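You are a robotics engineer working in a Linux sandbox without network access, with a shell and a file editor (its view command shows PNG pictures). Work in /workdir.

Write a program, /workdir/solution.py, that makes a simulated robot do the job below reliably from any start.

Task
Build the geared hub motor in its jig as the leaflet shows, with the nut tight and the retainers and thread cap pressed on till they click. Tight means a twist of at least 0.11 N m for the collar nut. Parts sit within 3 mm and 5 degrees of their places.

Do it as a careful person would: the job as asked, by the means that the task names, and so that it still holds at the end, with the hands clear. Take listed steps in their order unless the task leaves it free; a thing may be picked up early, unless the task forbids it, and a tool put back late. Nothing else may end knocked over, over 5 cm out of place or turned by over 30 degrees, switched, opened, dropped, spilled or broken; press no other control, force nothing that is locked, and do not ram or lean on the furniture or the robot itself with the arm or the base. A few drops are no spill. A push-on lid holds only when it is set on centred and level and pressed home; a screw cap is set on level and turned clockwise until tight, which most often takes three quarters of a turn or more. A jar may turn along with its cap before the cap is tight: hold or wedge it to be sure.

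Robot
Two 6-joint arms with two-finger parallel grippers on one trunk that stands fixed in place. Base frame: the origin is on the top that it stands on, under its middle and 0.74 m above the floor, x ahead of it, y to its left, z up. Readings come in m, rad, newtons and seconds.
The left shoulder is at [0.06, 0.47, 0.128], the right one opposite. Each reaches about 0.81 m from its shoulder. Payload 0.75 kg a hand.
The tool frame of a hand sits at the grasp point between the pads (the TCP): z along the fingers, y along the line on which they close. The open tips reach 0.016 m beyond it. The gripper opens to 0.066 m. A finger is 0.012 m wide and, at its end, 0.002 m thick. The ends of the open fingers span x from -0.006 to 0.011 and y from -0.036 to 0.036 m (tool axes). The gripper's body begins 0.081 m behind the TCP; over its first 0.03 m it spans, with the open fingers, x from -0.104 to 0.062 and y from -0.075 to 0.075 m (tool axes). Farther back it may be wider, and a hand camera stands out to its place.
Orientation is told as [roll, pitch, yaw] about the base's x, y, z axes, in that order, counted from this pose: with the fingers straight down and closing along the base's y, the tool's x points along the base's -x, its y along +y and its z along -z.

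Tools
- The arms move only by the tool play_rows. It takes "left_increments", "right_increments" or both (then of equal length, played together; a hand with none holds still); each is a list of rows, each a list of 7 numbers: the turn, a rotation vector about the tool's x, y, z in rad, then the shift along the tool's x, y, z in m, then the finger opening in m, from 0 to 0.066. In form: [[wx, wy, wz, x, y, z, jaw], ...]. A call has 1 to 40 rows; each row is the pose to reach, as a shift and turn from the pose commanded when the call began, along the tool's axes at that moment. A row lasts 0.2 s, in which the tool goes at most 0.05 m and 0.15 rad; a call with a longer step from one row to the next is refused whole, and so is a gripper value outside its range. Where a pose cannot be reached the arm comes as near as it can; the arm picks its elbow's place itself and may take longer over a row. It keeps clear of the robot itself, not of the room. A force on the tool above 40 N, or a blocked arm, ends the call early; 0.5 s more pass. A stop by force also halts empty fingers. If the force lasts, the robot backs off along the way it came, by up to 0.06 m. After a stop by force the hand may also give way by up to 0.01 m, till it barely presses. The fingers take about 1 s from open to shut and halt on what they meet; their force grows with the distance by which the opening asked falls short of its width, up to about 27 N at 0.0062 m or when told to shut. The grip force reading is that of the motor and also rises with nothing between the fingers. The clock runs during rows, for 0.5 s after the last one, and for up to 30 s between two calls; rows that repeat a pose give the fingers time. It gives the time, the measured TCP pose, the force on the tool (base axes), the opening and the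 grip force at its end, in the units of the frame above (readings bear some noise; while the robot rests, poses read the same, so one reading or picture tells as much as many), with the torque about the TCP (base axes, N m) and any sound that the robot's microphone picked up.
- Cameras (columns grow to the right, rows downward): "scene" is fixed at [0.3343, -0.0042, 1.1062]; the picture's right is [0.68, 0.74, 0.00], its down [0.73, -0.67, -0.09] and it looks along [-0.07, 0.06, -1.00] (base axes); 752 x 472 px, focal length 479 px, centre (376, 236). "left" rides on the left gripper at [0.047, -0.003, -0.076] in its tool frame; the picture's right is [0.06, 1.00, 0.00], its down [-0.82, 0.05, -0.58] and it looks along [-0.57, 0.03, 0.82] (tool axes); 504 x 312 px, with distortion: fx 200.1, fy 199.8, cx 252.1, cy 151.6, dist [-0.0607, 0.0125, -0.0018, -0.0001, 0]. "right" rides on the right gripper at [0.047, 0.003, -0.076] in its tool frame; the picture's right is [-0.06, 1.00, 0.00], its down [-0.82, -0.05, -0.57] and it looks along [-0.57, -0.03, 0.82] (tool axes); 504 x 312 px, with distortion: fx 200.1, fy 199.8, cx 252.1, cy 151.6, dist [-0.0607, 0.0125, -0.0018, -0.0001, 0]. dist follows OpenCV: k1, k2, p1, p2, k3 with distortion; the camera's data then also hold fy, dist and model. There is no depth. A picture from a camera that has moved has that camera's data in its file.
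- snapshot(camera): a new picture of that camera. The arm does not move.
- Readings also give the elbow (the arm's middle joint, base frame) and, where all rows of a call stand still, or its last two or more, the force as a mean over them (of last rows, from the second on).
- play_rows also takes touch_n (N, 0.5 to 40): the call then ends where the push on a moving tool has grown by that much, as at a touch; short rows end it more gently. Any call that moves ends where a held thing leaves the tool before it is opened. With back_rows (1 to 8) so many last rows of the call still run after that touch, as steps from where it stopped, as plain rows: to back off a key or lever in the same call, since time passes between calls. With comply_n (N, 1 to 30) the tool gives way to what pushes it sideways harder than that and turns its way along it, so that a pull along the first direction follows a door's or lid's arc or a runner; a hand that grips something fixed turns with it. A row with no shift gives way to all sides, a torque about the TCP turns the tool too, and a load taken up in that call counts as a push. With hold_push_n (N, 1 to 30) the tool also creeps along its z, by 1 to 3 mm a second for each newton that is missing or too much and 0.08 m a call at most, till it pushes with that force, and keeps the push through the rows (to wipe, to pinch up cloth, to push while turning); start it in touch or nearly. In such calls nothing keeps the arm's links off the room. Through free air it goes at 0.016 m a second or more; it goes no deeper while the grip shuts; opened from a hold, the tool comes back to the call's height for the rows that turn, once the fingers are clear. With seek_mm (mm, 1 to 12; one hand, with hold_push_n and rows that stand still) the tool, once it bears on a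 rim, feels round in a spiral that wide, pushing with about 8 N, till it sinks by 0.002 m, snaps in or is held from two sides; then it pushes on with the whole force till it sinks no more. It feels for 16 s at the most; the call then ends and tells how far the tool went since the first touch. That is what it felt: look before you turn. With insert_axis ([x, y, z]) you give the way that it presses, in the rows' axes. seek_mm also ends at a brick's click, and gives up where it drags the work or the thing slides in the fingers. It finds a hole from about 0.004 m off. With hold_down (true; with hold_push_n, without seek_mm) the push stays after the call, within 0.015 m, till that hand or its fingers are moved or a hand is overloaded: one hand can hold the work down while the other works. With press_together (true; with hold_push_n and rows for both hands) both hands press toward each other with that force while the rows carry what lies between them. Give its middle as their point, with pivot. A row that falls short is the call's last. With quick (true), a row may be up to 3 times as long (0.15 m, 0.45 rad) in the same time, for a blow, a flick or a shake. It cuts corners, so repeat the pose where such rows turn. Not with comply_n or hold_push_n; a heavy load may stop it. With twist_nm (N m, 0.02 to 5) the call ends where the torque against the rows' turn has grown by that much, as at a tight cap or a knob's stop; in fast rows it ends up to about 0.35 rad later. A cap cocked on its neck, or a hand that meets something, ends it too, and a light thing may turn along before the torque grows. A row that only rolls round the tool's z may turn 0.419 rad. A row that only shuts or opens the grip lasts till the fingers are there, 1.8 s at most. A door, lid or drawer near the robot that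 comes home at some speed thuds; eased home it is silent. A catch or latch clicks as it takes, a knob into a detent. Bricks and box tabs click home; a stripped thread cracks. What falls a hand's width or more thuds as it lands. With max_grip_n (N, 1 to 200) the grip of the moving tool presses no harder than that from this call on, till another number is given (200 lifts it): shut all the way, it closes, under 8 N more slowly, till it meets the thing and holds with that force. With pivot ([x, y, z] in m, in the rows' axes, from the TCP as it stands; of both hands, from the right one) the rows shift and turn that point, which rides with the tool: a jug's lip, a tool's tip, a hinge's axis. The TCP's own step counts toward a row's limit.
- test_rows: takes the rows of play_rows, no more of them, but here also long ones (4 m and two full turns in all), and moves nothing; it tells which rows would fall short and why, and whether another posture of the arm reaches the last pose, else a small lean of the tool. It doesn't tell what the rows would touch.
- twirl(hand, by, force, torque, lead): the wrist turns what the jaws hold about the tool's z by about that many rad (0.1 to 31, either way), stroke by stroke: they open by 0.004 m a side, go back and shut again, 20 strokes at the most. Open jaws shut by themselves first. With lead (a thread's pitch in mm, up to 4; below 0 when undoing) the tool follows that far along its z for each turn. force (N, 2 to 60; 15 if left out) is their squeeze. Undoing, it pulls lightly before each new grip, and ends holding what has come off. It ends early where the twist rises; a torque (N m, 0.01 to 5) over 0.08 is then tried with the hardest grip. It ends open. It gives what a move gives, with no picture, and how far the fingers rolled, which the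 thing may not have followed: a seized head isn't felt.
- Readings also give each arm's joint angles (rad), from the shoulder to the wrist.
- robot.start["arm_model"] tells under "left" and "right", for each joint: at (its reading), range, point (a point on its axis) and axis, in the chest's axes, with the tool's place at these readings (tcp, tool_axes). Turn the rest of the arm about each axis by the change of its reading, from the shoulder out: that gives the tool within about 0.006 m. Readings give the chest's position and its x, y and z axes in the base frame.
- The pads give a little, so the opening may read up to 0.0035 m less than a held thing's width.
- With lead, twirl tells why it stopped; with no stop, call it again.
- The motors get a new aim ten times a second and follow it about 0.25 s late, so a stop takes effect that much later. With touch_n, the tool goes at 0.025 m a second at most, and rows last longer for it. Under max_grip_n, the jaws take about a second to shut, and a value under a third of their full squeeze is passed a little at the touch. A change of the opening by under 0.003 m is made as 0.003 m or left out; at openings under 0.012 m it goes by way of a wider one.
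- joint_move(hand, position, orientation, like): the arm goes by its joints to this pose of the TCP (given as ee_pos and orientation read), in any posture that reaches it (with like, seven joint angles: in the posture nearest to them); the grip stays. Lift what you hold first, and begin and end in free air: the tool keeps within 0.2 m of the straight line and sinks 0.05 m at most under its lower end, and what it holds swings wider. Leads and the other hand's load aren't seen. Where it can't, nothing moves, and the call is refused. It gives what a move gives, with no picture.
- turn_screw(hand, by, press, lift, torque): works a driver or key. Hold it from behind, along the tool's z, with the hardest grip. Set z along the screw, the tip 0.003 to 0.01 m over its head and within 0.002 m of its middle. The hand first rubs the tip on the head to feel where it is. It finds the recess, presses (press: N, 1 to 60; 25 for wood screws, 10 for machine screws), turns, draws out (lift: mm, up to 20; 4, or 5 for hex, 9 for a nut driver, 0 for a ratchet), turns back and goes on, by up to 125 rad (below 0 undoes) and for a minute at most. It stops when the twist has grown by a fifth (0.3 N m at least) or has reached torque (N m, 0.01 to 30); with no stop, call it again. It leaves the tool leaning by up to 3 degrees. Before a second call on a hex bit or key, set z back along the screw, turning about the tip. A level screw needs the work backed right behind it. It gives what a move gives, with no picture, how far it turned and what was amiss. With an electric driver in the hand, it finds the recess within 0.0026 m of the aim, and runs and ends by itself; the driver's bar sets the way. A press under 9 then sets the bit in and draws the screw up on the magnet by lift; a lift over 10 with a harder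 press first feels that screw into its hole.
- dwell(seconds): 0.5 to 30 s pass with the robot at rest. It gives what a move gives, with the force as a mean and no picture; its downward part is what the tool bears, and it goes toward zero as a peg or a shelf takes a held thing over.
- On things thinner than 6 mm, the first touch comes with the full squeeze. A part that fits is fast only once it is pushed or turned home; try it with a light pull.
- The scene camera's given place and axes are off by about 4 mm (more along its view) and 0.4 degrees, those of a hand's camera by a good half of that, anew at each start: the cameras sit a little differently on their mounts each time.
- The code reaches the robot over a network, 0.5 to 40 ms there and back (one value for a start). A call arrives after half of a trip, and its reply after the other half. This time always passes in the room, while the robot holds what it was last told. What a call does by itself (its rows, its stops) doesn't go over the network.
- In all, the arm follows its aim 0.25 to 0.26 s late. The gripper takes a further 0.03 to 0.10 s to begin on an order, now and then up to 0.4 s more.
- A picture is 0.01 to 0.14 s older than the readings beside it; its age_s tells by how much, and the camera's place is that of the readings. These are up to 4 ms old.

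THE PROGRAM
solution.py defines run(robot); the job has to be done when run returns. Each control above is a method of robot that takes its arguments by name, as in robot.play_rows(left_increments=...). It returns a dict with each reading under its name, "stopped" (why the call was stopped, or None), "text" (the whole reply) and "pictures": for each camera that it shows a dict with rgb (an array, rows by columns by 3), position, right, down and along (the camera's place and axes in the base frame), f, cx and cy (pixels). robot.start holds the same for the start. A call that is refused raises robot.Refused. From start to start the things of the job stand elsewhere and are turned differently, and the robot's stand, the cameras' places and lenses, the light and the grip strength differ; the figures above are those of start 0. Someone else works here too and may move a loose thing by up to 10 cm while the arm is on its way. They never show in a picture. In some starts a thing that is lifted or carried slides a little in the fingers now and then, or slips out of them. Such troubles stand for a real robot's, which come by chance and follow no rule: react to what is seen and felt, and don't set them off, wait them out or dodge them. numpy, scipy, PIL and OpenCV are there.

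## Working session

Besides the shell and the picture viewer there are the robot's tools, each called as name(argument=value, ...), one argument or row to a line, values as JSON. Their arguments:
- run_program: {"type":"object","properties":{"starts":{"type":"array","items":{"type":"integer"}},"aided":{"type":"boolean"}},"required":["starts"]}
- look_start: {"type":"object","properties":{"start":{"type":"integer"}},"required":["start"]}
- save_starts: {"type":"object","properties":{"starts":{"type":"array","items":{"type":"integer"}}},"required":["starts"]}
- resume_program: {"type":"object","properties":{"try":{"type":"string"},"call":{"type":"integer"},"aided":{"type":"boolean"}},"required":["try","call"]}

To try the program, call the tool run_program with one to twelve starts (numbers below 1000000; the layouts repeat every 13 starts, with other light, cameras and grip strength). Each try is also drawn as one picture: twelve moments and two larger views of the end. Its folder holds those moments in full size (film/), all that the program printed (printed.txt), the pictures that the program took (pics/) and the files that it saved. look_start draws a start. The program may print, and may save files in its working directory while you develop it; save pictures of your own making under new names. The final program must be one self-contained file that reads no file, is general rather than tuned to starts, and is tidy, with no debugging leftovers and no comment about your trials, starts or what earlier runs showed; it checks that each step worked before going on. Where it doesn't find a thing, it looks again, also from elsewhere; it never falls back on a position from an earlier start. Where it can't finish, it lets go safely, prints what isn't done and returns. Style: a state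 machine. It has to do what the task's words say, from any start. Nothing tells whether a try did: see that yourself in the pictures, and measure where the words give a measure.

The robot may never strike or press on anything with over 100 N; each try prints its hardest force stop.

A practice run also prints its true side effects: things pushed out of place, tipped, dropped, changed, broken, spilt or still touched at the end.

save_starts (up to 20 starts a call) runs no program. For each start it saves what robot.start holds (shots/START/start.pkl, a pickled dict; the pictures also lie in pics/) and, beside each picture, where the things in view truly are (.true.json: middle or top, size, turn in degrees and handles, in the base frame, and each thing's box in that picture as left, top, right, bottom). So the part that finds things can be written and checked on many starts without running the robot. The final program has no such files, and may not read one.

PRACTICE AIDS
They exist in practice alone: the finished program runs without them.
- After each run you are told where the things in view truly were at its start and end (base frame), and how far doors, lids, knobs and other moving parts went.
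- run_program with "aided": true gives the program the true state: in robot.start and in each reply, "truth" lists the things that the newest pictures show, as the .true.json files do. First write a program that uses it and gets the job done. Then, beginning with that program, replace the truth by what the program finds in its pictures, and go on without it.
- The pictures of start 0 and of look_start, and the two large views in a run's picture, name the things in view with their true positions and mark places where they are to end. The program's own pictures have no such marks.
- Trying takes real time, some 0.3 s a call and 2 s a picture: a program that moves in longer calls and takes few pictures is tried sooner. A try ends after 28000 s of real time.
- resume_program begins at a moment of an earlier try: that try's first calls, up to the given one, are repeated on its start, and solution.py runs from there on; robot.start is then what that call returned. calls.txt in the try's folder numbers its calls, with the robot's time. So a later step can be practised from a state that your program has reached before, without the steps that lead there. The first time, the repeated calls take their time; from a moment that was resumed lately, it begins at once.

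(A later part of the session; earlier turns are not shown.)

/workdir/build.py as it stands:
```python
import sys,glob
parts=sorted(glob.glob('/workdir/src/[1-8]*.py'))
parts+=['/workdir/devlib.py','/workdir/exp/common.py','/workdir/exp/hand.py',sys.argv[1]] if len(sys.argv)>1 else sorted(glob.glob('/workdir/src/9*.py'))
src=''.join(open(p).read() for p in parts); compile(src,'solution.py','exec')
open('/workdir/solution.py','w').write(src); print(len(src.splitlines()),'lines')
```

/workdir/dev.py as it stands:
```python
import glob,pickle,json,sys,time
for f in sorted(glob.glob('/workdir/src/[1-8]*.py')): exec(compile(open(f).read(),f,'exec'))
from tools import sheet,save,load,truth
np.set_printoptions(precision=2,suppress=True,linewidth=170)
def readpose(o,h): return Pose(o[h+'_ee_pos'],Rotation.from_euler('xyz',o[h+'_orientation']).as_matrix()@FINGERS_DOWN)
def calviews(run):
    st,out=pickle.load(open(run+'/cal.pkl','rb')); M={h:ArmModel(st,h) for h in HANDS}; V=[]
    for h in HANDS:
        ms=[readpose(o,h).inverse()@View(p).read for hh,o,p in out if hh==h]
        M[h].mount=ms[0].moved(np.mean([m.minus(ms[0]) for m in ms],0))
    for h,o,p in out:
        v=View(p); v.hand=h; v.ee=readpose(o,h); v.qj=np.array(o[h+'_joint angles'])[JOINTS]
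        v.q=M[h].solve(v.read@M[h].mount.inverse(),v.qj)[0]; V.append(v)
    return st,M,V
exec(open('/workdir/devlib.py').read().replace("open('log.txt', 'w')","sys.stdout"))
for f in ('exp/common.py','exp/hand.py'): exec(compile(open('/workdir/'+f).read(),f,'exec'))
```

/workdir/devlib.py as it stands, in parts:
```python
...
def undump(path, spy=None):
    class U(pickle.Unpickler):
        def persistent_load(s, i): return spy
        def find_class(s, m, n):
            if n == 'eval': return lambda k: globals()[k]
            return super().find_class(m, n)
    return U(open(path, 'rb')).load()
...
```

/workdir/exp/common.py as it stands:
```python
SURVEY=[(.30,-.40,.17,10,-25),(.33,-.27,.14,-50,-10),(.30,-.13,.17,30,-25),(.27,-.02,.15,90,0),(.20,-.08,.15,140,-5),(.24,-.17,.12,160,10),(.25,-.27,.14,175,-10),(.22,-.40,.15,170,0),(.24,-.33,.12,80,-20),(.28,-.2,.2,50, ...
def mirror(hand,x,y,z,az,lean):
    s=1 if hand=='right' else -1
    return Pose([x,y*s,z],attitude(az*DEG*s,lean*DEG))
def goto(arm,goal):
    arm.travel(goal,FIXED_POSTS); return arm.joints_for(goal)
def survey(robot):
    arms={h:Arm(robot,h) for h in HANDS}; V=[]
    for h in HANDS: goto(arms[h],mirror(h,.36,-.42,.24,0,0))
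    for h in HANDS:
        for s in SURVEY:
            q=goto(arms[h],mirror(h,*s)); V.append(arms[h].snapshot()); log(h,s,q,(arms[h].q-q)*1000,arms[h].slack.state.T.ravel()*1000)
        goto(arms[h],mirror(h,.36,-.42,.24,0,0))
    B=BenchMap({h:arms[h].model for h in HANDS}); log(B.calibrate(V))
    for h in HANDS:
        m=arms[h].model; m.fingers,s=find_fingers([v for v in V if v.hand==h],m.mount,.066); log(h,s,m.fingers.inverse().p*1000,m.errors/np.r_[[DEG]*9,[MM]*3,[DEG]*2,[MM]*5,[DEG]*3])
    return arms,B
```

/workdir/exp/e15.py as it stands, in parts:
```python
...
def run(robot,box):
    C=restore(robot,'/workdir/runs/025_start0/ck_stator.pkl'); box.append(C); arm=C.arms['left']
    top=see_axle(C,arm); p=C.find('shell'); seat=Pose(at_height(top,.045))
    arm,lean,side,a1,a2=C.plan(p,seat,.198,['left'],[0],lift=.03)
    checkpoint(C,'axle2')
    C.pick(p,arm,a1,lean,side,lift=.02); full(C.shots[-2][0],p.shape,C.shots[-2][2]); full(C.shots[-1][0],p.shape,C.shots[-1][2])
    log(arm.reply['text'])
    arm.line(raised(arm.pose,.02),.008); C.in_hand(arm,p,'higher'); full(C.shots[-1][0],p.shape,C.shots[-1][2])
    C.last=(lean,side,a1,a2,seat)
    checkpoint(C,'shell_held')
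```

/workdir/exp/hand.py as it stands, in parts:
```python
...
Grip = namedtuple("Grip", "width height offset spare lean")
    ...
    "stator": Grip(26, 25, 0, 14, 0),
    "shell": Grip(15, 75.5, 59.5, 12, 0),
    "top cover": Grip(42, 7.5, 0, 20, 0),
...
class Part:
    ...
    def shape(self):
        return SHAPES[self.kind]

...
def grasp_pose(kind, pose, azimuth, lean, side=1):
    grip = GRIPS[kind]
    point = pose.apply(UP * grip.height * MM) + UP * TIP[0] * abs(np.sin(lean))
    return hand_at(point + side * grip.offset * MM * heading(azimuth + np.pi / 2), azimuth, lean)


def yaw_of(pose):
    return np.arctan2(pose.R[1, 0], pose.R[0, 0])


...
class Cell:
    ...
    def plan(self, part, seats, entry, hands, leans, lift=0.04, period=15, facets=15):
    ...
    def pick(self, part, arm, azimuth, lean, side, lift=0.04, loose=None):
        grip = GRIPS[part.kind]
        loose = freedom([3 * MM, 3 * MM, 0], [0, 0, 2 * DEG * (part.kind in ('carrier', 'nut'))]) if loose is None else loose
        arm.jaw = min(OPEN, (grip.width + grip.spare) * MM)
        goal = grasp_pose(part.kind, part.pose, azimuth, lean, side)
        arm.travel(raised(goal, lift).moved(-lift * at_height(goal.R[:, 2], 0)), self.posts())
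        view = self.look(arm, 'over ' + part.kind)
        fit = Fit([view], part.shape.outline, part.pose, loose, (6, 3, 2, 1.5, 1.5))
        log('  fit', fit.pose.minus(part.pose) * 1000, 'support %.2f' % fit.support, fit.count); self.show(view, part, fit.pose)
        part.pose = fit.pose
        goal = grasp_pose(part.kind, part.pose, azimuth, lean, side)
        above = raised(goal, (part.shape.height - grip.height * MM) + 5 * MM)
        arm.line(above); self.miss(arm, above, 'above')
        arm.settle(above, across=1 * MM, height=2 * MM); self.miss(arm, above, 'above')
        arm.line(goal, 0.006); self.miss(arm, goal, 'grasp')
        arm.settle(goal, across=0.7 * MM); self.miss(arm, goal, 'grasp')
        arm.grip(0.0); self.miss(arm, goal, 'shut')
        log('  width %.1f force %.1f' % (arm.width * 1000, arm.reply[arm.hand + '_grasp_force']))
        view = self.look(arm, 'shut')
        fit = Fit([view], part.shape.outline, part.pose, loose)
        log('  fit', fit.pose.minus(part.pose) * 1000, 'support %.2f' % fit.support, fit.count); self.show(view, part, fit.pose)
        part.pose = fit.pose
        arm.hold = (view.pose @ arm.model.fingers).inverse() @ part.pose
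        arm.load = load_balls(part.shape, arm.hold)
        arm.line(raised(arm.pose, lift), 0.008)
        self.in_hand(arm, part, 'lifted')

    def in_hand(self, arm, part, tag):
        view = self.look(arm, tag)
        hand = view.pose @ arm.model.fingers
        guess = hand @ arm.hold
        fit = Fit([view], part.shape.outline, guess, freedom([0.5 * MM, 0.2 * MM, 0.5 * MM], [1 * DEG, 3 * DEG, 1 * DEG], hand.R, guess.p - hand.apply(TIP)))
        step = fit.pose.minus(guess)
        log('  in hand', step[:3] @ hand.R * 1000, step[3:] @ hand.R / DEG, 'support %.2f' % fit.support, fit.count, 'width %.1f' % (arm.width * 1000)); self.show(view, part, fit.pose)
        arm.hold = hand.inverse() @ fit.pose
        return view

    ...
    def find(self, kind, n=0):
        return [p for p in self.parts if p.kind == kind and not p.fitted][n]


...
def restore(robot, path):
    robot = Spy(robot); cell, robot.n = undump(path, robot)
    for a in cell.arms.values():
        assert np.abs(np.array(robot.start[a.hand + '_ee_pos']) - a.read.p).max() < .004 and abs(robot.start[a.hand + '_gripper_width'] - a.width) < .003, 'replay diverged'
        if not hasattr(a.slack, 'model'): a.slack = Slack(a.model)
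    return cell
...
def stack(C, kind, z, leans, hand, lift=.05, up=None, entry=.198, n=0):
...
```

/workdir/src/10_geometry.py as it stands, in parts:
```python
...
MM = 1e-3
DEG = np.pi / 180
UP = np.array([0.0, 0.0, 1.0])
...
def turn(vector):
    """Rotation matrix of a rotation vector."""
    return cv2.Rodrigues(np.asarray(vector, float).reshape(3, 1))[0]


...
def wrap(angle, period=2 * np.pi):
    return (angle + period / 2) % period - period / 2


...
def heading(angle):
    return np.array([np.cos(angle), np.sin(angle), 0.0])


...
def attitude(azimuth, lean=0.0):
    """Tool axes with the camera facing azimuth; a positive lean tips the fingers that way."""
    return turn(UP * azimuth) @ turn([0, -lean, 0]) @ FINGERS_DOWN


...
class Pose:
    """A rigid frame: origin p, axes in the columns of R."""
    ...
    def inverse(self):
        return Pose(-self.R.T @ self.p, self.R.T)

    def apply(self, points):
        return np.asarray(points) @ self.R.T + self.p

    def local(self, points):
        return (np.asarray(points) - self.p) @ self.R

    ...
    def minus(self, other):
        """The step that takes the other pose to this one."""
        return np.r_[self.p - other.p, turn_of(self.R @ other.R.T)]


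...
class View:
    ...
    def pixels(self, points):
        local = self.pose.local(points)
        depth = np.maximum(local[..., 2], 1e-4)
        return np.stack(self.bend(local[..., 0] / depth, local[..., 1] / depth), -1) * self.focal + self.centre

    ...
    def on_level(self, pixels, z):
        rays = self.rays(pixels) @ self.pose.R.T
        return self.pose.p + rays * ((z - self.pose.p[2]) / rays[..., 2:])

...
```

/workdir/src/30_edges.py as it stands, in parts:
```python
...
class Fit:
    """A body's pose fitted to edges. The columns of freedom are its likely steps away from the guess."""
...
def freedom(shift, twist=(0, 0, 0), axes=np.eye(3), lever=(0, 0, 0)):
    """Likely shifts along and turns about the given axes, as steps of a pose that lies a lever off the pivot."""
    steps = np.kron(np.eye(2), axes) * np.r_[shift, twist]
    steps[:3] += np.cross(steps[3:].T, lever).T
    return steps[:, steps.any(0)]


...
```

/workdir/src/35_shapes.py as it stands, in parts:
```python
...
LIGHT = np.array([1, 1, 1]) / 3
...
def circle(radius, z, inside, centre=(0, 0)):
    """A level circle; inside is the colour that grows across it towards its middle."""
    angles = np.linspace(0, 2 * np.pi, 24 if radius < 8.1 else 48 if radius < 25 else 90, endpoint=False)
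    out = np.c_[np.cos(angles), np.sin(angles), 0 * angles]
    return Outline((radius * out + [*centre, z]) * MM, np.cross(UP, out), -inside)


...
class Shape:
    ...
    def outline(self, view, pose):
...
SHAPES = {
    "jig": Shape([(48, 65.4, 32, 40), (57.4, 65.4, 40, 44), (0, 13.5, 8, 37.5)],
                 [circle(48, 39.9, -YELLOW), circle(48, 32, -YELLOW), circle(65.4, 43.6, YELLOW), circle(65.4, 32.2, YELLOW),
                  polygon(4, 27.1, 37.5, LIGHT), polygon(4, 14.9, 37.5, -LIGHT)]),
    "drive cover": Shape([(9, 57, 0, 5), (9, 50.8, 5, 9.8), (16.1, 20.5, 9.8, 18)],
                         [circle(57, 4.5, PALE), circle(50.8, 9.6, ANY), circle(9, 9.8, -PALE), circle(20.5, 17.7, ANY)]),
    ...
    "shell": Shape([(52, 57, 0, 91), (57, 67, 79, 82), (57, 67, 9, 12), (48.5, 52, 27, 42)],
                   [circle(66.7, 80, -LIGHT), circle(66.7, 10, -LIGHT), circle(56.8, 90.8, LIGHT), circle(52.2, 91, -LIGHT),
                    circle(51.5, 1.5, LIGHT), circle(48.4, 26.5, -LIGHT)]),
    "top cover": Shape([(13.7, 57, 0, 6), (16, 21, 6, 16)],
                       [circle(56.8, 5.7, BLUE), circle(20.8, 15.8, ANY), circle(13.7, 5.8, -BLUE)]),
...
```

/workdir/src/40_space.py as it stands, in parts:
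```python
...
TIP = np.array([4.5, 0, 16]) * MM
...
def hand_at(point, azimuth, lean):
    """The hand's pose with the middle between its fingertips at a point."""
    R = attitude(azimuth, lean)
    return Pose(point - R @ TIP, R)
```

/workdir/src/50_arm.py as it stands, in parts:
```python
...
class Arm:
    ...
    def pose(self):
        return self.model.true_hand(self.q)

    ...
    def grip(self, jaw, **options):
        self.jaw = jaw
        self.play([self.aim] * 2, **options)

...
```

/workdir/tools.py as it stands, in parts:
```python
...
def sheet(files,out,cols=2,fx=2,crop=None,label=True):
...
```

View /workdir/v/a.png

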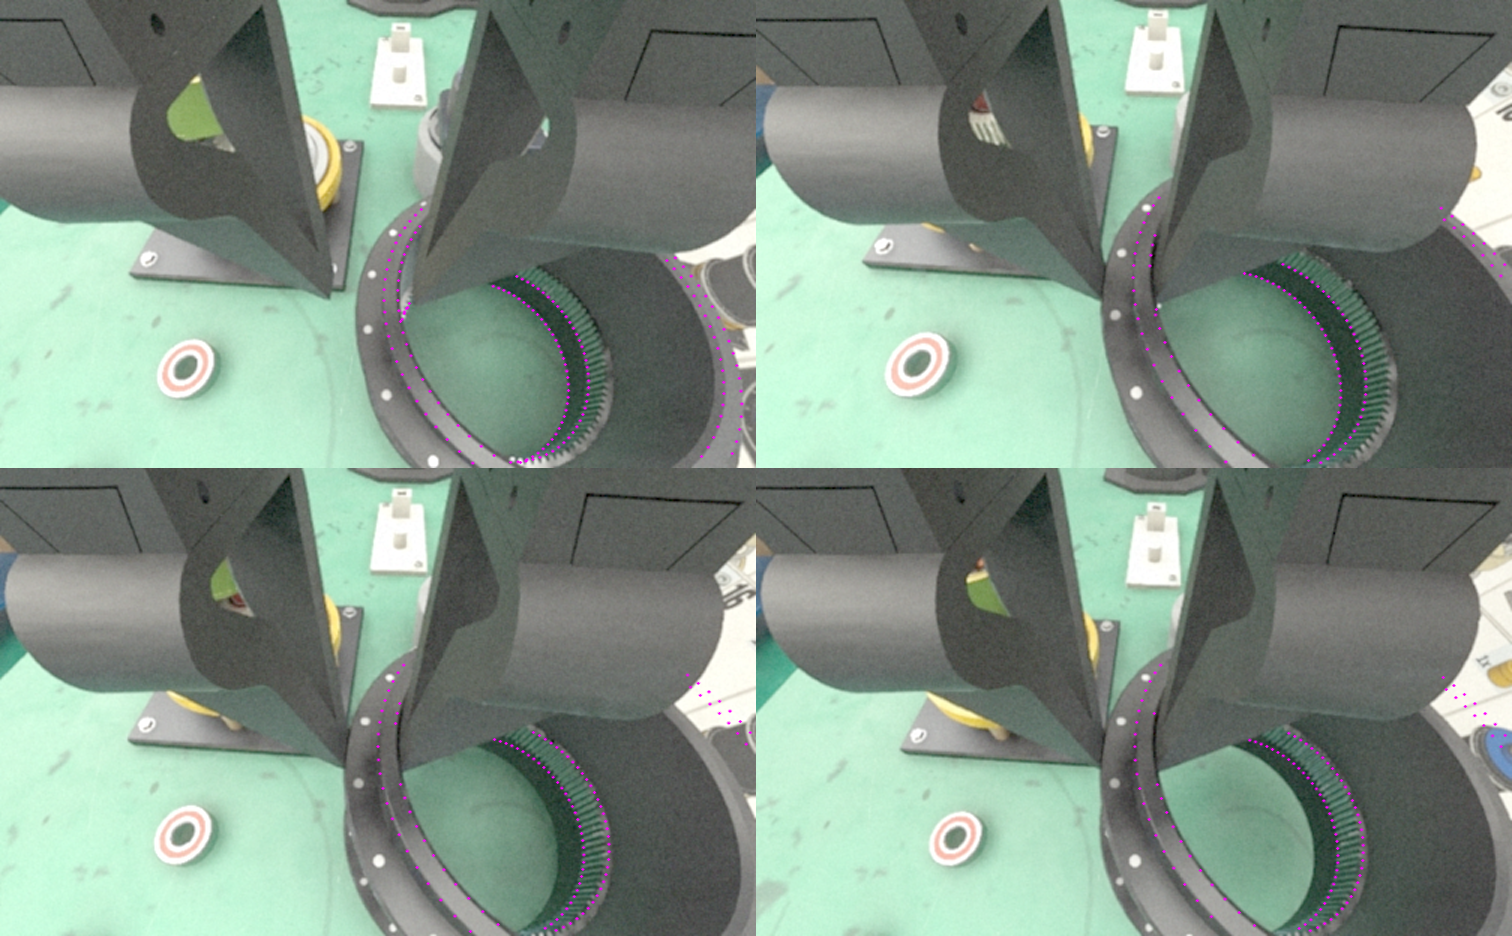

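```bash
cd /workdir && sed -i 's/circle(66.7, 80, -LIGHT), circle(66.7, 10, -LIGHT)/circle(66.85, 81, -LIGHT), circle(66.85, 10, -LIGHT)/' src/35_shapes.py && cat > t12.py <<'E'
from dev import *
S=undump('runs/027_start0/shots.pkl'); ims=[]
C,n=undump('runs/027_start0/ck_shell_held.pkl'); m=C.arms['left'].model; sh=SHAPES['shell']
v0,_,p0=S[1]; f=Fit([v0],sh.outline,p0,freedom([2*MM,2*MM,0])); print(f.pose.p-p0.p,f.support); hold=(v0.pose@m.fingers).inverse()@f.pose; print(hold.p*1000)
for v,k,p in S[2:]:
    hand=v.pose@m.fingers; g=hand@hold; piv=hand.apply(TIP-[0,0,.01]); best=[]
    for a in range(0,13,2):
        R=turn(hand.R[:,0]*a*DEG*np.sign(hold.p[1])); g2=Pose(piv+R@(g.p-piv),R@g.R)
        f=Fit([v],sh.outline,g2,freedom([1*MM,.5*MM,1*MM],[2*DEG,2*DEG,2*DEG],hand.R,g2.p-piv),(5,3,2,1.5,1.5))
        print(a,f.support,f.pose.minus(g)[3:]@hand.R/DEG,(f.pose.apply(g.local(piv))-piv)@hand.R*1000); best.append((f.support,f.pose))
    p=max(best,key=lambda b:b[0])[1]
    v.rgb=(255*(v.rgb/255.)**.55).astype(np.uint8); im=cv2.resize(v.rgb[...,::-1],None,fx=3,fy=3,interpolation=cv2.INTER_CUBIC)
    for q in v.pixels(p.apply(SHAPES[k].outline(v,p).points)): cv2.circle(im,tuple(np.int32((q*3+1)*16)),20,(255,0,255),-1,cv2.LINE_AA,4)
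    ims.append(im[::-1,::-1][300:,650:])
sheet(ims,'v/a.png',2,1)
E
python t12.py
```

```text
[-0. -0.  0.] 0.48038276400181723
[  4.7  -58.35  91.29]
0 0.15714819880788022 [-0.72 -1.    0.31] [ 0.11 -0.44  0.08]
2 0.245384377414247 [-3.46  1.72  0.63] [ 0.15 -0.16  0.49]
4 0.4780070607336932 [-5.33 -0.09 -0.28] [-0.08 -0.02  1.55]
6 0.4705723392756623 [-5.35 -0.1  -0.26] [-0.07 -0.03  1.5 ]
8 0.5051937259784901 [-4.97 -0.14 -0.68] [-0.16 -0.09  3.73]
10 0.12389713923136395 [-7.88  0.8  -0.04] [0.02 0.16 0.39]
12 0.10500198980538147 [-11.21   2.29  -0.32] [0.07 0.64 0.36]
0 0.1697783585678266 [-0.81 -1.    0.26] [ 0.11 -0.51  0.26]
2 0.1983277784163451 [-2.4   2.34  0.99] [ 0.22 -0.29 -0.02]
4 0.4860158559426183 [-5.35 -0.23 -0.27] [-0.07 -0.04  1.29]
6 0.481179959989432 [-5.35 -0.22 -0.28] [-0.07 -0.03  1.27]
8 0.5389031895082004 [-4.8  -0.24 -0.8 ] [-0.19 -0.11  4.1 ]
10 0.12607227452940628 [-7.7  -0.11 -0.21] [-0.05  0.04  0.47]
12 0.115040871591279 [-10.15   1.22  -0.35] [-0.01  0.44  0.25]
```

View /workdir/v/a.png

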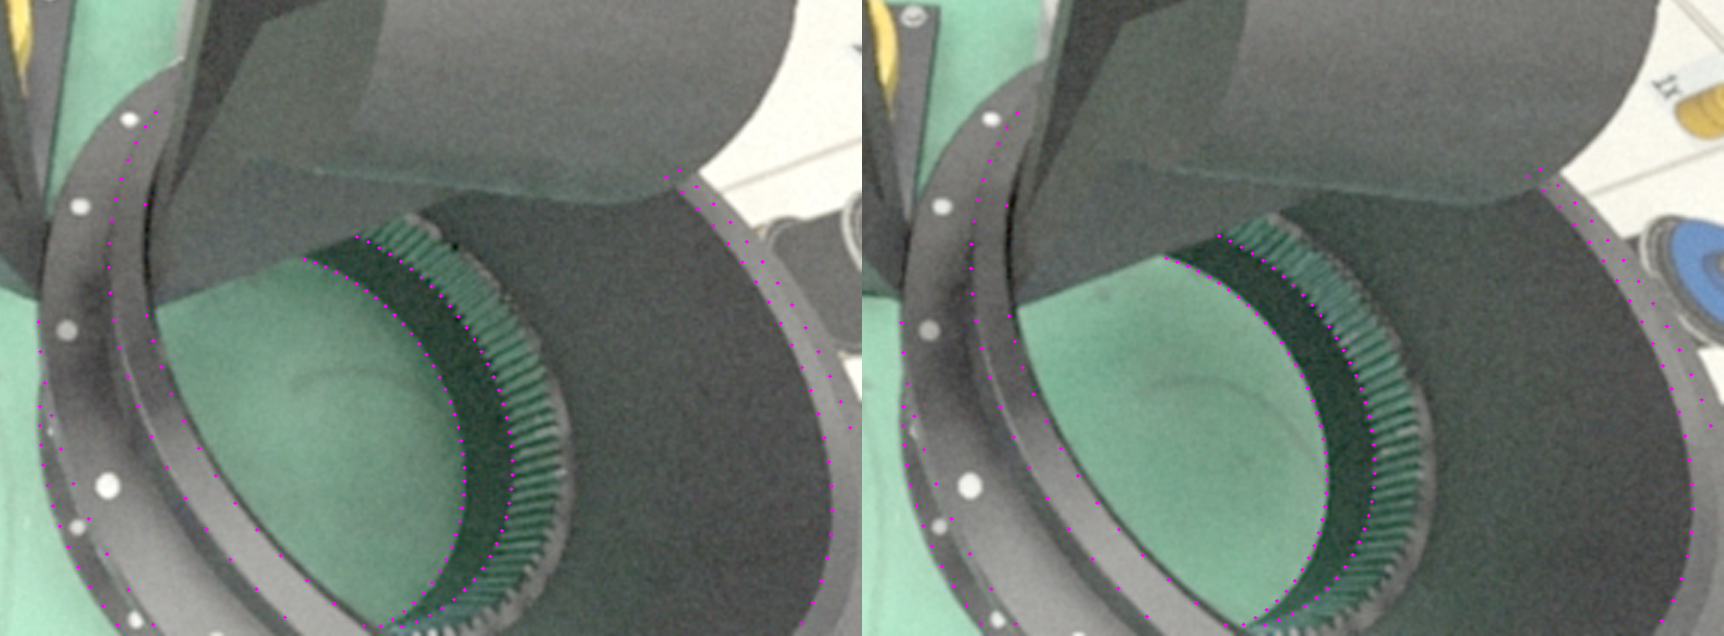

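```bash
cd /workdir && cat > t12.py <<'E'
from refine import *
S=undump('runs/027_start0/shots.pkl'); ims=[]
p0=S[1][2]
for v,k,p in S[:2]:
    g=cv2.GaussianBlur(v.rgb.min(2).astype(np.float32),(0,0),.8); g=g-cv2.GaussianBlur(g,(0,0),4)
    m=(g==cv2.dilate(g,np.ones((7,7))))&(g>15)
    u=np.argwhere(m)[:,::-1]; 
    for z in (.081,.082,.083):
        P=p0.local(v.on_level(u,z)); r=np.hypot(P[:,0],P[:,1]); k=(r>.059)&(r<.067)
        print(z,r[k]*1000,np.arctan2(P[k,1],P[k,0])/DEG)
E
python t12.py
```

```text
0.081 [66.6  61.8  66.62 66.25 62.44 62.12 62.28 62.8  63.32 62.09 64.95 62.33 63.17] [ 136.96   49.73  141.13  147.83   30.33   10.24  179.79 -177.51 -170.79  -10.   -155.92  -29.41  -50.08]
0.082 [65.86 61.88 65.83 65.38 66.53 62.52 62.13 61.14 61.63 62.11 61.95 63.65 61.99 62.58 66.51] [ 136.37   49.6   140.54  147.26  156.1    30.41   10.54  179.38 -177.88 -171.1    -9.52 -156.08  -28.82  -49.45  -56.22]
0.083 [65.12 61.96 65.04 64.51 65.55 62.59 62.14 60.   60.46 60.89 61.81 62.35 61.66 62.   65.81] [ 135.76   49.48  139.94  146.67  155.56   30.5    10.84  178.96 -178.27 -171.42   -9.04 -156.23  -28.22  -48.81  -55.62]
0.081 [62.96 61.95 64.67 66.84 62.44 66.73 62.06 65.91] [  30.4    10.31 -178.27   -6.97   -9.41  -21.96  -29.47  -46.83]
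0.082 [63.02 61.94 63.25 66.63 62.25 66.34 61.63 65.2 ] [  30.51   10.67 -178.72   -6.47   -8.85  -21.34  -28.76  -46.11]
0.083 [63.08 61.93 61.82 66.41 62.07 66.74 65.97 61.21 64.49] [  30.61   11.03 -179.19   -5.96   -8.28  -15.53  -20.72  -28.04  -45.37]
```

```bash
cd /workdir && python - <<'E'
s=open('src/35_shapes.py').read()
s=s.replace("24 if radius < 8.1 else","8 if radius < 2 else 24 if radius < 8.1 else")
s=s.replace("circle(51.5, 1.5, LIGHT), circle(48.4, 26.5, -LIGHT)]),","circle(51.5, 1.5, LIGHT), circle(48.4, 26.5, -LIGHT)]\n                   + [circle(1.3, 82, LIGHT, 62 * heading(n * 20 * DEG)[:2]) for n in range(18)]),")
open('src/35_shapes.py','w').write(s)
s=open('exp/hand.py').read()
s=s.replace("""    return hand_at(point + side * grip.offset * MM * heading(azimuth + np.pi / 2), azimuth, lean)""","""    point = point + side * grip.offset * MM * heading(azimuth + np.pi / 2)
    R = turn(heading(azimuth) * -side * 5 * DEG * (kind == 'shell')) @ attitude(azimuth, lean)
    return Pose(point - R @ TIP, R)""")
s=s.replace("""        fit = Fit([view], part.shape.outline, part.pose, loose, (6, 3, 2, 1.5, 1.5))
""","""        period = {'shell': 20, 'nut': 60}.get(part.kind)
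        if period: loose = freedom([3 * MM, 3 * MM, 0], [0, 0, 3 * DEG])
        fit = max((Fit([view], part.shape.outline, Pose(part.pose.p, turn(UP * a * DEG) @ part.pose.R), loose, (6, 3, 2, 1.5, 1.5)) for a in (np.arange(0, period, period / 10) if period else [0])), key=lambda f: f.support)
        if part.kind == 'nut': azimuth = azimuth + wrap(yaw_of(fit.pose) + np.pi / 2 - azimuth, 60 * DEG)
""")
s=s.replace('"shell": Grip(15, 75.5,','"shell": Grip(15, 75,')
s=s.replace("freedom([0.5 * MM, 0.2 * MM, 0.5 * MM], [1 * DEG, 3 * DEG, 1 * DEG], hand.R, guess.p - hand.apply(TIP)))","freedom([0.5 * MM, 0.2 * MM, 0.5 * MM], [1 * DEG, 3 * DEG, 1 * DEG], hand.R, guess.p - hand.apply(TIP)), (5, 3, 2, 1.5, 1.5))")
open('exp/hand.py','w').write(s)
E
cat > exp/e16.py <<'E'
@guarded
def run(robot,box):
    C=restore(robot,'/workdir/runs/025_start0/ck_stator.pkl'); box.append(C); arm=C.arms['left']
    stack(C,'shell',.045,[0],'left',lift=.04)
    stack(C,'top cover',.133,[-10,0,10,20],'left')
    p=stack(C,'bearing',.141,[0,10,20],'left',up=.07)
E
python build.py exp/e16.py; cat > t11.py <<'E'
from dev import *
class Fake:
    n=0
C,n=undump('runs/025_start0/ck_stator.pkl',Fake())
p=C.find('shell');a,lean,side,a1,a2=C.plan(p,Pose([.169,.039,.045]),.198,['left'],[0],lift=.03)
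g=grasp_pose('shell',p.pose,a1,lean,side); print((g.apply(TIP)-p.pose.p)*1000,(g.apply([0,0,-.1])-p.pose.p)*1000)
E
python t11.py
```

```text
1354 lines
plan shell left lean 0 side 1 take 270 put 285 merits 2.47 2.30 0.1 s
[59.5 -0.  75. ] [ 69.61  -4.5  190.56]
```

resume_program(
  try="025_start0",
  call=416,
)

```text
start 0: the program ran to its end; ended at 722 s after 87 calls; force stops 0; side effects: gm bearing is still touched; picture: runs/028_start0/film.png
truly, at the start (base frame, m): drive cover middle [0.31, -0.119, 0.009], turned 90.0 degrees; sealed bearing middle [0.157, -0.111, 0.005], turned 121.0 degrees; long axle middle [0.065, -0.235, 0.101], turned 90.0 degrees; planet carrier middle [0.295, -0.278, 0.019], turned 61.0 degrees; planet gear middle [0.158, -0.186, 0.006], turned 77.0 degrees; planet gear middle [0.198, -0.254, 0.006], turned 71.0 degrees; planet gear middle [0.101, -0.345, 0.006], turned 58.0 degrees; rotor bell middle [0.065, -0.15, 0.034], turned 90.0 degrees; small stator middle [0.3, 0.19, 0.019], turned 85.0 degrees; hub shell middle [0.013, 0.153, 0.046], turned 70.0 degrees; top cover middle [0.309, 0.307, 0.008], turned 93.0 degrees; sealed bearing middle [0.178, 0.17, 0.005], turned 122.0 degrees; dust seal middle [0.206, 0.344, 0.005], turned 107.0 degrees; brass spacer middle [0.208, 0.233, 0.007], turned 60.0 degrees; thick washer middle [0.2, 0.425, 0.016], turned 90.0 degrees; gear retainer middle [0.272, 0.124, 0.005], turned 80.0 degrees
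truly, at the end (base frame, m): long axle middle [0.17, 0.04, 0.105], turned 89.0 degrees; small stator middle [0.17, 0.04, 0.119], turned 55.0 degrees; hub shell middle [0.17, 0.04, 0.091], turned 82.0 degrees; top cover middle [0.17, 0.039, 0.141], turned 47.0 degrees; sealed bearing middle [0.171, 0.039, 0.196], turned -74.0 degrees; dust seal middle [0.206, 0.344, 0.005], turned 107.0 degrees; brass spacer middle [0.208, 0.233, 0.007], turned 60.0 degrees; thick washer middle [0.2, 0.425, 0.016], turned 90.0 degrees; collar nut middle [0.136, 0.363, 0.007], turned 84.0 degrees; thread cap middle [0.233, 0.479, 0.007], turned 112.0 degrees; leaflet middle [-0.194, 0.021, 0.133], turned 90.0 degrees
checkpoint shell call 451
checkpoint top_cover call 480
Traceback (most recent call last):
  File "solution.py", line 1242, in run
    try: body(robot, box)
         ~~~~^^^^^^^^^^^^
  File "solution.py", line 1354, in run
    p=stack(C,'bearing',.141,[0,10,20],'left',up=.07)
  File "solution.py", line 1346, in stack
    C.put(p,arm,seat,entry,a2,over=4*MM); C.release(p,arm,up or max(.03,.21-z-GRIPS[kind].height*MM)); p.fitted=True; full(C.shots[-1][0],p.shape,C.shots[-1][2])
    ~~~~~^^^^^^^^^^^^^^^^^^^^^^^^^^^^^^^
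  File "solution.py", line 1200, in put
    self.in_hand(arm, part, 'blocked'); raise Setback('blocked')
                                        ^^^^^^^^^^^^^^^^^^^^^^^^
<run_path>.Setback: blocked

calls 503
```

```bash
cd /workdir && cut -c1-170 runs/028_start0/log.txt | grep -v "at above\|at grasp\|at near\|at shut\|at ready" | head -100
```

```text
  look axle n74 jump [ 0.06 -0.07 -0.03 -0.53 -0.36  0.41] left [ 0.05 -0.05 -0.01]
  look axle n92 jump [ 0.18  0.01 -0.06  0.42 -0.72  0.71] left [ 0.1   0.04 -0.03]
axle [170.6   41.11 197.97] [168.98  39.36 198.  ] 0.7570722582479003
plan shell left lean 0 side 1 take 270 put 285 merits 2.47 2.30 0.1 s
  look over shell n0 jump [0. 0. 0. 0. 0. 0.] left [0. 0. 0.]
  fit [ -0.54  -1.55   0.     0.     0.   187.71] support 0.57 245
  width 15.8 force 27.6
  look shut n0 jump [0. 0. 0. 0. 0. 0.] left [0. 0. 0.]
  fit [ 0.55  0.16  0.    0.    0.   -5.9 ] support 0.48 178
  look lifted n10 jump [-0.27 -0.22 -0.04 -0.31  0.68 -0.01] left [-0.1  -0.04 -0.04]
  in hand [-0.35  2.27  1.82] [-1.49 -0.07  0.01] support 0.47 189 width 16.0
  at hover miss [-0.09  2.64 -1.05] deg [ 0.29 -0.24 -0.14] call 435 F [ -3.3   5.6 -10.2]
  look hover n55 jump [-0.    0.03 -0.05 -0.14  0.02  0.15] left [ 0.    0.   -0.02]
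  in hand [2.21 0.65 0.18] [-0.52  1.71 -0.11] support 0.13 188 width 16.9
  at down 147 miss [-0.87 -0.86  0.27] deg [-0.08  0.24 -0.12] call 439 F [ 3.1 -7.5 -0.6]
  at down 127 miss [-0.85 -1.44 -0.71] deg [-0.01  0.41  0.01] call 440 F [ 3.4 -8.1 -1. ]
  at down 107 miss [ 0.04 -1.42 -0.27] deg [0.3  0.17 0.14] call 441 F [ 2.6 -7.2 -3.3]
  at down 87 miss [ 2.01 -1.19  2.94] deg [ 0.   -0.03  0.49] call 442 F [ 3.4 -5.9 -1.4]
  at down 67 miss [ 0.35 -1.75  0.86] deg [0.13 0.15 0.43] call 443 F [ 3.  -6.1 -3.9]
  at down 47 miss [-0.07 -1.74  2.03] deg [0.06 0.14 0.2 ] call 444 F [ 2.3 -6.4 -3.6]
  at down 27 miss [ 0.08 -1.72  0.26] deg [-0.02  0.01  0.16] call 445 F [-0.4  0.8 -6.3]
  at down 7 miss [ 0.28 -2.57  1.85] deg [-0.11  0.1   0.14] call 446 F [ 0.1 -1.2 -3.6]
  at down -4 miss [ 0.15 -3.02  5.24] deg [-0.49  0.13 -0.36] call 447 F [0.8 1.6 3.7]
  part z [169.12  36.34  46.24] None 
  look put n25 jump [-0.13 -0.01 -0.08 -0.29  0.7   0.18] left [-0.1  -0.03 -0.05]
  lies at [168.77  38.22  45.75] tilt [-0.14  0.45] support 0.34 235
checkpoint shell call 451
  look axle n10 jump [ 0.   -0.07  0.05 -0.88 -0.07 -0.01] left [ 0.   -0.07  0.05]
  look axle n81 jump [ 0.08 -0.03  0.18  0.2  -1.24  0.45] left [0.09 0.01 0.13]
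axle [168.98  39.36 198.  ] [168.52  39.11 198.  ] 0.7149649912087375
plan top cover left lean 0 side 1 take 330 put 285 merits 2.49 2.49 0.3 s
  look over top cover n22 jump [-0.06 -0.02  0.21  0.5   0.14  0.34] left [-0.02 -0.    0.07]
  fit [-1.62  0.41  0.    0.    0.    0.  ] support 0.63 160
  width 41.2 force 26.6
  look shut n0 jump [0. 0. 0. 0. 0. 0.] left [0. 0. 0.]
  fit [-0.08  0.42  0.    0.    0.    0.  ] support 0.63 121
  look lifted n0 jump [0. 0. 0. 0. 0. 0.] left [0. 0. 0.]
  in hand [-0.03  0.01  0.22] [ 0.02 -0.14  0.  ] support 0.62 121 width 41.2
  at hover miss [-1.29  1.54  0.55] deg [0.28 0.21 0.14] call 468 F [-1.8  5.9 -4.1]
  look hover n0 jump [0. 0. 0. 0. 0. 0.] left [0. 0. 0.]
  in hand [0.02 0.02 0.02] [0.06 0.12 0.01] support 0.61 121 width 41.2
  at down 59 miss [0.32 0.21 0.23] deg [ 0.19 -0.05  0.03] call 473 F [ 1.9 -6.4  0.1]
  at down 39 miss [ 0.19 -0.11  1.36] deg [ 0.08 -0.08  0.09] call 474 F [ 1.1 -6.4 -0.3]
  at down 19 miss [-0.13  0.28  0.81] deg [-0.05 -0.06  0.03] call 475 F [ 0.4 -0.8 -0.2]
  at down -4 miss [-0.04 -0.37  4.64] deg [-0.25  0.   -0.26] call 476 F [-0.4  1.  10.5]
  part z [168.48  38.74 133.64] None 
  look put n49 jump [ 0.01 -0.06 -0.01 -0.35 -0.5   0.91] left [ 0.05 -0.04  0.  ]
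  lies at [167.98  38.43 133.33] tilt [ 0.44 -0.14] support 0.59 155
checkpoint top_cover call 480
  look axle n10 jump [ 0.02 -0.05  0.05 -0.74 -0.06  0.09] left [ 0.01 -0.06  0.05]
  look axle n77 jump [ 0.16  0.06 -0.05  0.16 -0.3   0.22] left [ 0.09  0.04 -0.04]
axle [168.52  39.11 198.  ] [168.83  39.05 198.  ] 0.7428137019828513
plan bearing left lean 0 side 1 take 45 put 210 merits 1.87 1.35 0.2 s
  look over bearing n76 jump [ 0.02  0.37 -0.33 -0.16 -0.58  0.  ] left [ 0.04  0.1  -0.16]
  fit [-1.09 -1.13  0.    0.    0.    0.  ] support 0.90 144
  width 30.4 force 26.5
  look shut n0 jump [0. 0. 0. 0. 0. 0.] left [0. 0. 0.]
  fit [ 0.27 -0.78  0.    0.    0.    0.  ] support 0.90 124
  look lifted n61 jump [ 0.04  0.01  0.06 -0.69  0.11  0.03] left [ 0.01 -0.02  0.01]
  in hand [ 0.16 -0.   -0.12] [-0.05  0.62 -0.  ] support 0.85 124 width 30.4
  at hover miss [-1.96  1.41  1.64] deg [-0.23  0.12  0.28] call 498 F [-0.8  5.5 -3.2]
  look hover n63 jump [ 0.01  0.02  0.05  0.49  0.14 -0.  ] left [-0.01  0.03  0.03]
  in hand [ 0.06 -0.01 -0.17] [ 0.05 -0.04 -0.  ] support 0.80 124 width 30.4
  at down 51 miss [ 0.32 -0.35  3.97] deg [-0.4  -0.25 -0.19] call 501 F [ 1.4 -5.4  5.9]
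  at down 31 miss [ 0.63 -2.1  11.37] deg [-1.1  -0.42 -0.13] call 502 F [-0.3 -0.1 14. ]
  look blocked n72 jump [ 0.01  0.08  0.06  0.19 -0.12  0.05] left [0.01 0.05 0.05]
  in hand [-0.    0.03 -0.25] [ 0.33  9.63 -0.02] support 0.20 125 width 30.6
Traceback (most recent call last):
  File "solution.py", line 1242, in run
    try: body(robot, box)
         ~~~~^^^^^^^^^^^^
  File "solution.py", line 1354, in run
    p=stack(C,'bearing',.141,[0,10,20],'left',up=.07)
  File "solution.py", line 1346, in stack
    C.put(p,arm,seat,entry,a2,over=4*MM); C.release(p,arm,up or max(.03,.21-z-GRIPS[kind].height*MM)); p.fitted=True; full(C.shots[-1][0],p.shape,C.shots[-1][2])
    ~~~~~^^^^^^^^^^^^^^^^^^^^^^^^^^^^^^^
  File "solution.py", line 1200, in put
    self.in_hand(arm, part, 'blocked'); raise Setback('blocked')
                                        ^^^^^^^^^^^^^^^^^^^^^^^^
<run_path>.Setback: blocked
```

View /workdir/runs/028_start0/tiles.png

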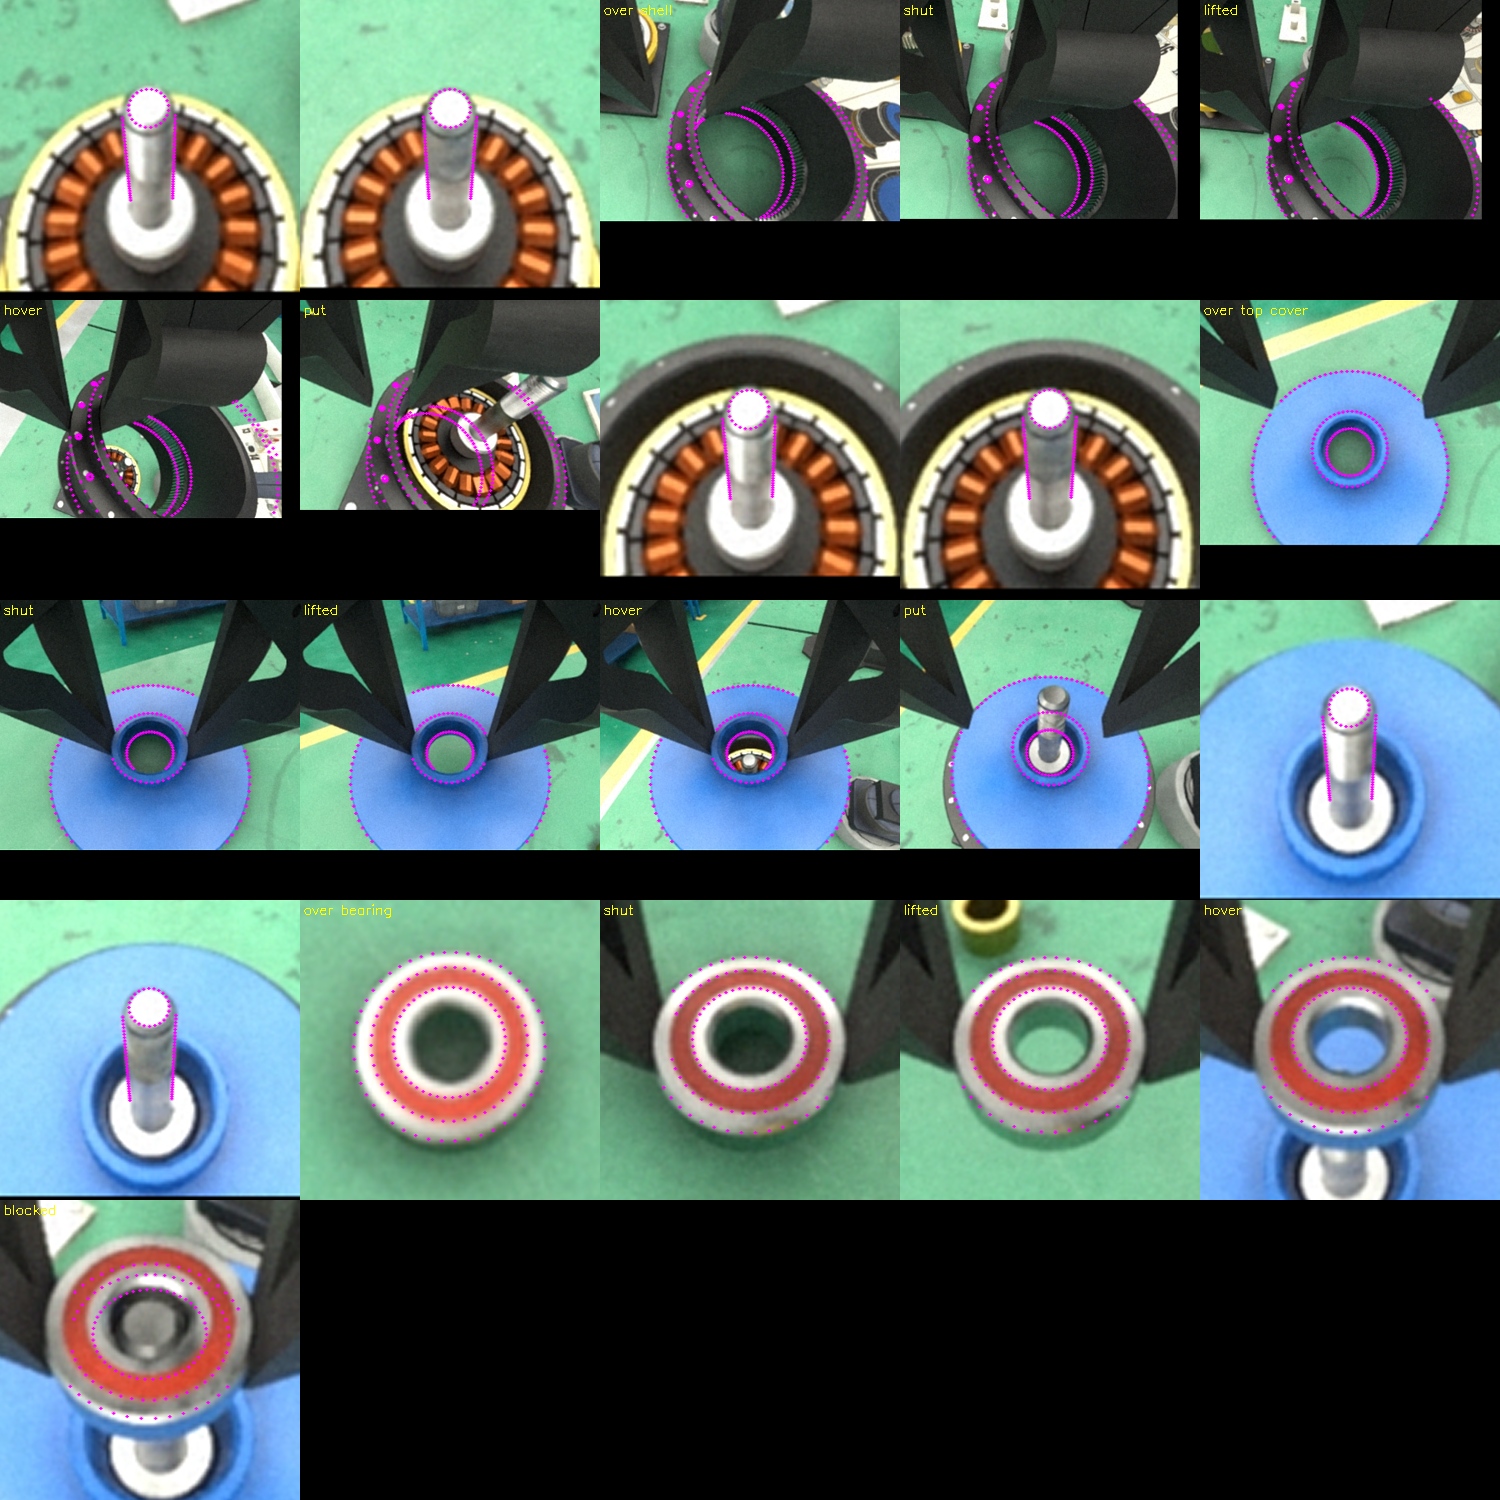

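```bash
cd /workdir
cat > t12.py <<'E'
from dev import *
S=[s for s in undump('runs/028_start0/shots.pkl') if s[1]=='shell']; ims=[]
C,n=undump('runs/028_start0/ck_shell.pkl'); m=C.arms['left'].model; sh=SHAPES['shell']
v0,_,p0=S[1]; hold=(v0.pose@m.fingers).inverse()@p0; print(hold.p*1000)
for v,k,p in S[2:4]:
    hand=v.pose@m.fingers; g=hand@hold; piv=hand.apply(TIP-[0,0,.005]); best=[]
    for a in range(0,13,2):
      for b in (-4,0,4):
        R=turn(hand.R[:,0]*a*DEG*np.sign(hold.p[1])+hand.R[:,1]*b*DEG); g2=Pose(piv+R@(g.p-piv),R@g.R)
        f=Fit([v],sh.outline,g2,freedom([1*MM,.5*MM,1*MM],[2*DEG,2*DEG,2*DEG],hand.R,g2.p-piv),(5,3,2,1.5,1.5))
        best.append((f.support,f.pose,a,b))
    best.sort(key=lambda b:-b[0])
    for s,P,a,b in best[:4]: print(a,b,'%.2f'%s,P.minus(g)[3:]@hand.R/DEG,(P.apply(g.local(piv))-piv)@hand.R*1000)
    p=best[0][1]
    v.rgb=(255*(v.rgb/255.)**.55).astype(np.uint8); im=cv2.resize(v.rgb[...,::-1],None,fx=3,fy=3,interpolation=cv2.INTER_CUBIC)
    for q in v.pixels(p.apply(SHAPES[k].outline(v,p).points)): cv2.circle(im,tuple(np.int32((q*3+1)*16)),20,(255,0,255),-1,cv2.LINE_AA,4)
    ims.append(im[::-1,::-1][300:,650:])
sheet(ims,'v/a.png',2,1)
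E
python t12.py; grep -n "" runs/028_start0/calls.txt | sed -n '12,36p' | cut -c1-120
```

```text
[  5.08 -50.78  95.14]
0 0 0.51 [-1.32  0.07  0.07] [-0.6   0.27  0.94]
0 -4 0.50 [-1.32  0.07  0.04] [-0.59  0.27  0.92]
8 -4 0.50 [-1.36  0.03  0.11] [-0.57  0.2   0.93]
2 4 0.50 [-1.32  0.08  0.06] [-0.6   0.27  0.94]
8 -4 0.51 [-9.29  1.    0.74] [-2.07  0.69  1.55]
12 -4 0.47 [-9.46  0.87  1.15] [-3.04  0.75  2.92]
10 -4 0.45 [-9.44  0.86  1.16] [-3.07  0.75  2.95]
10 0 0.45 [-9.44  0.92  1.13] [-3.07  0.78  2.92]
12:12 17.2 s snapshot
13:13 18.8 s play_rows
14:14 18.8 s snapshot
15:15 20.2 s play_rows
16:16 20.3 s snapshot
17:17 21.8 s play_rows
18:18 21.8 s snapshot
19:19 25.3 s play_rows
20:20 25.4 s snapshot
21:21 27.5 s play_rows
22:22 27.5 s snapshot
23:23 29.9 s play_rows
24:24 31.4 s play_rows
25:25 31.4 s snapshot
26:26 34.1 s play_rows
27:27 34.2 s snapshot
28:28 37.3 s play_rows
29:29 37.3 s snapshot
30:30 40.2 s play_rows
31:31 40.3 s snapshot
32:32 42.6 s play_rows
33:33 42.6 s snapshot
34:34 44.2 s play_rows
35:35 44.2 s snapshot
36:36 45.6 s play_rows
```

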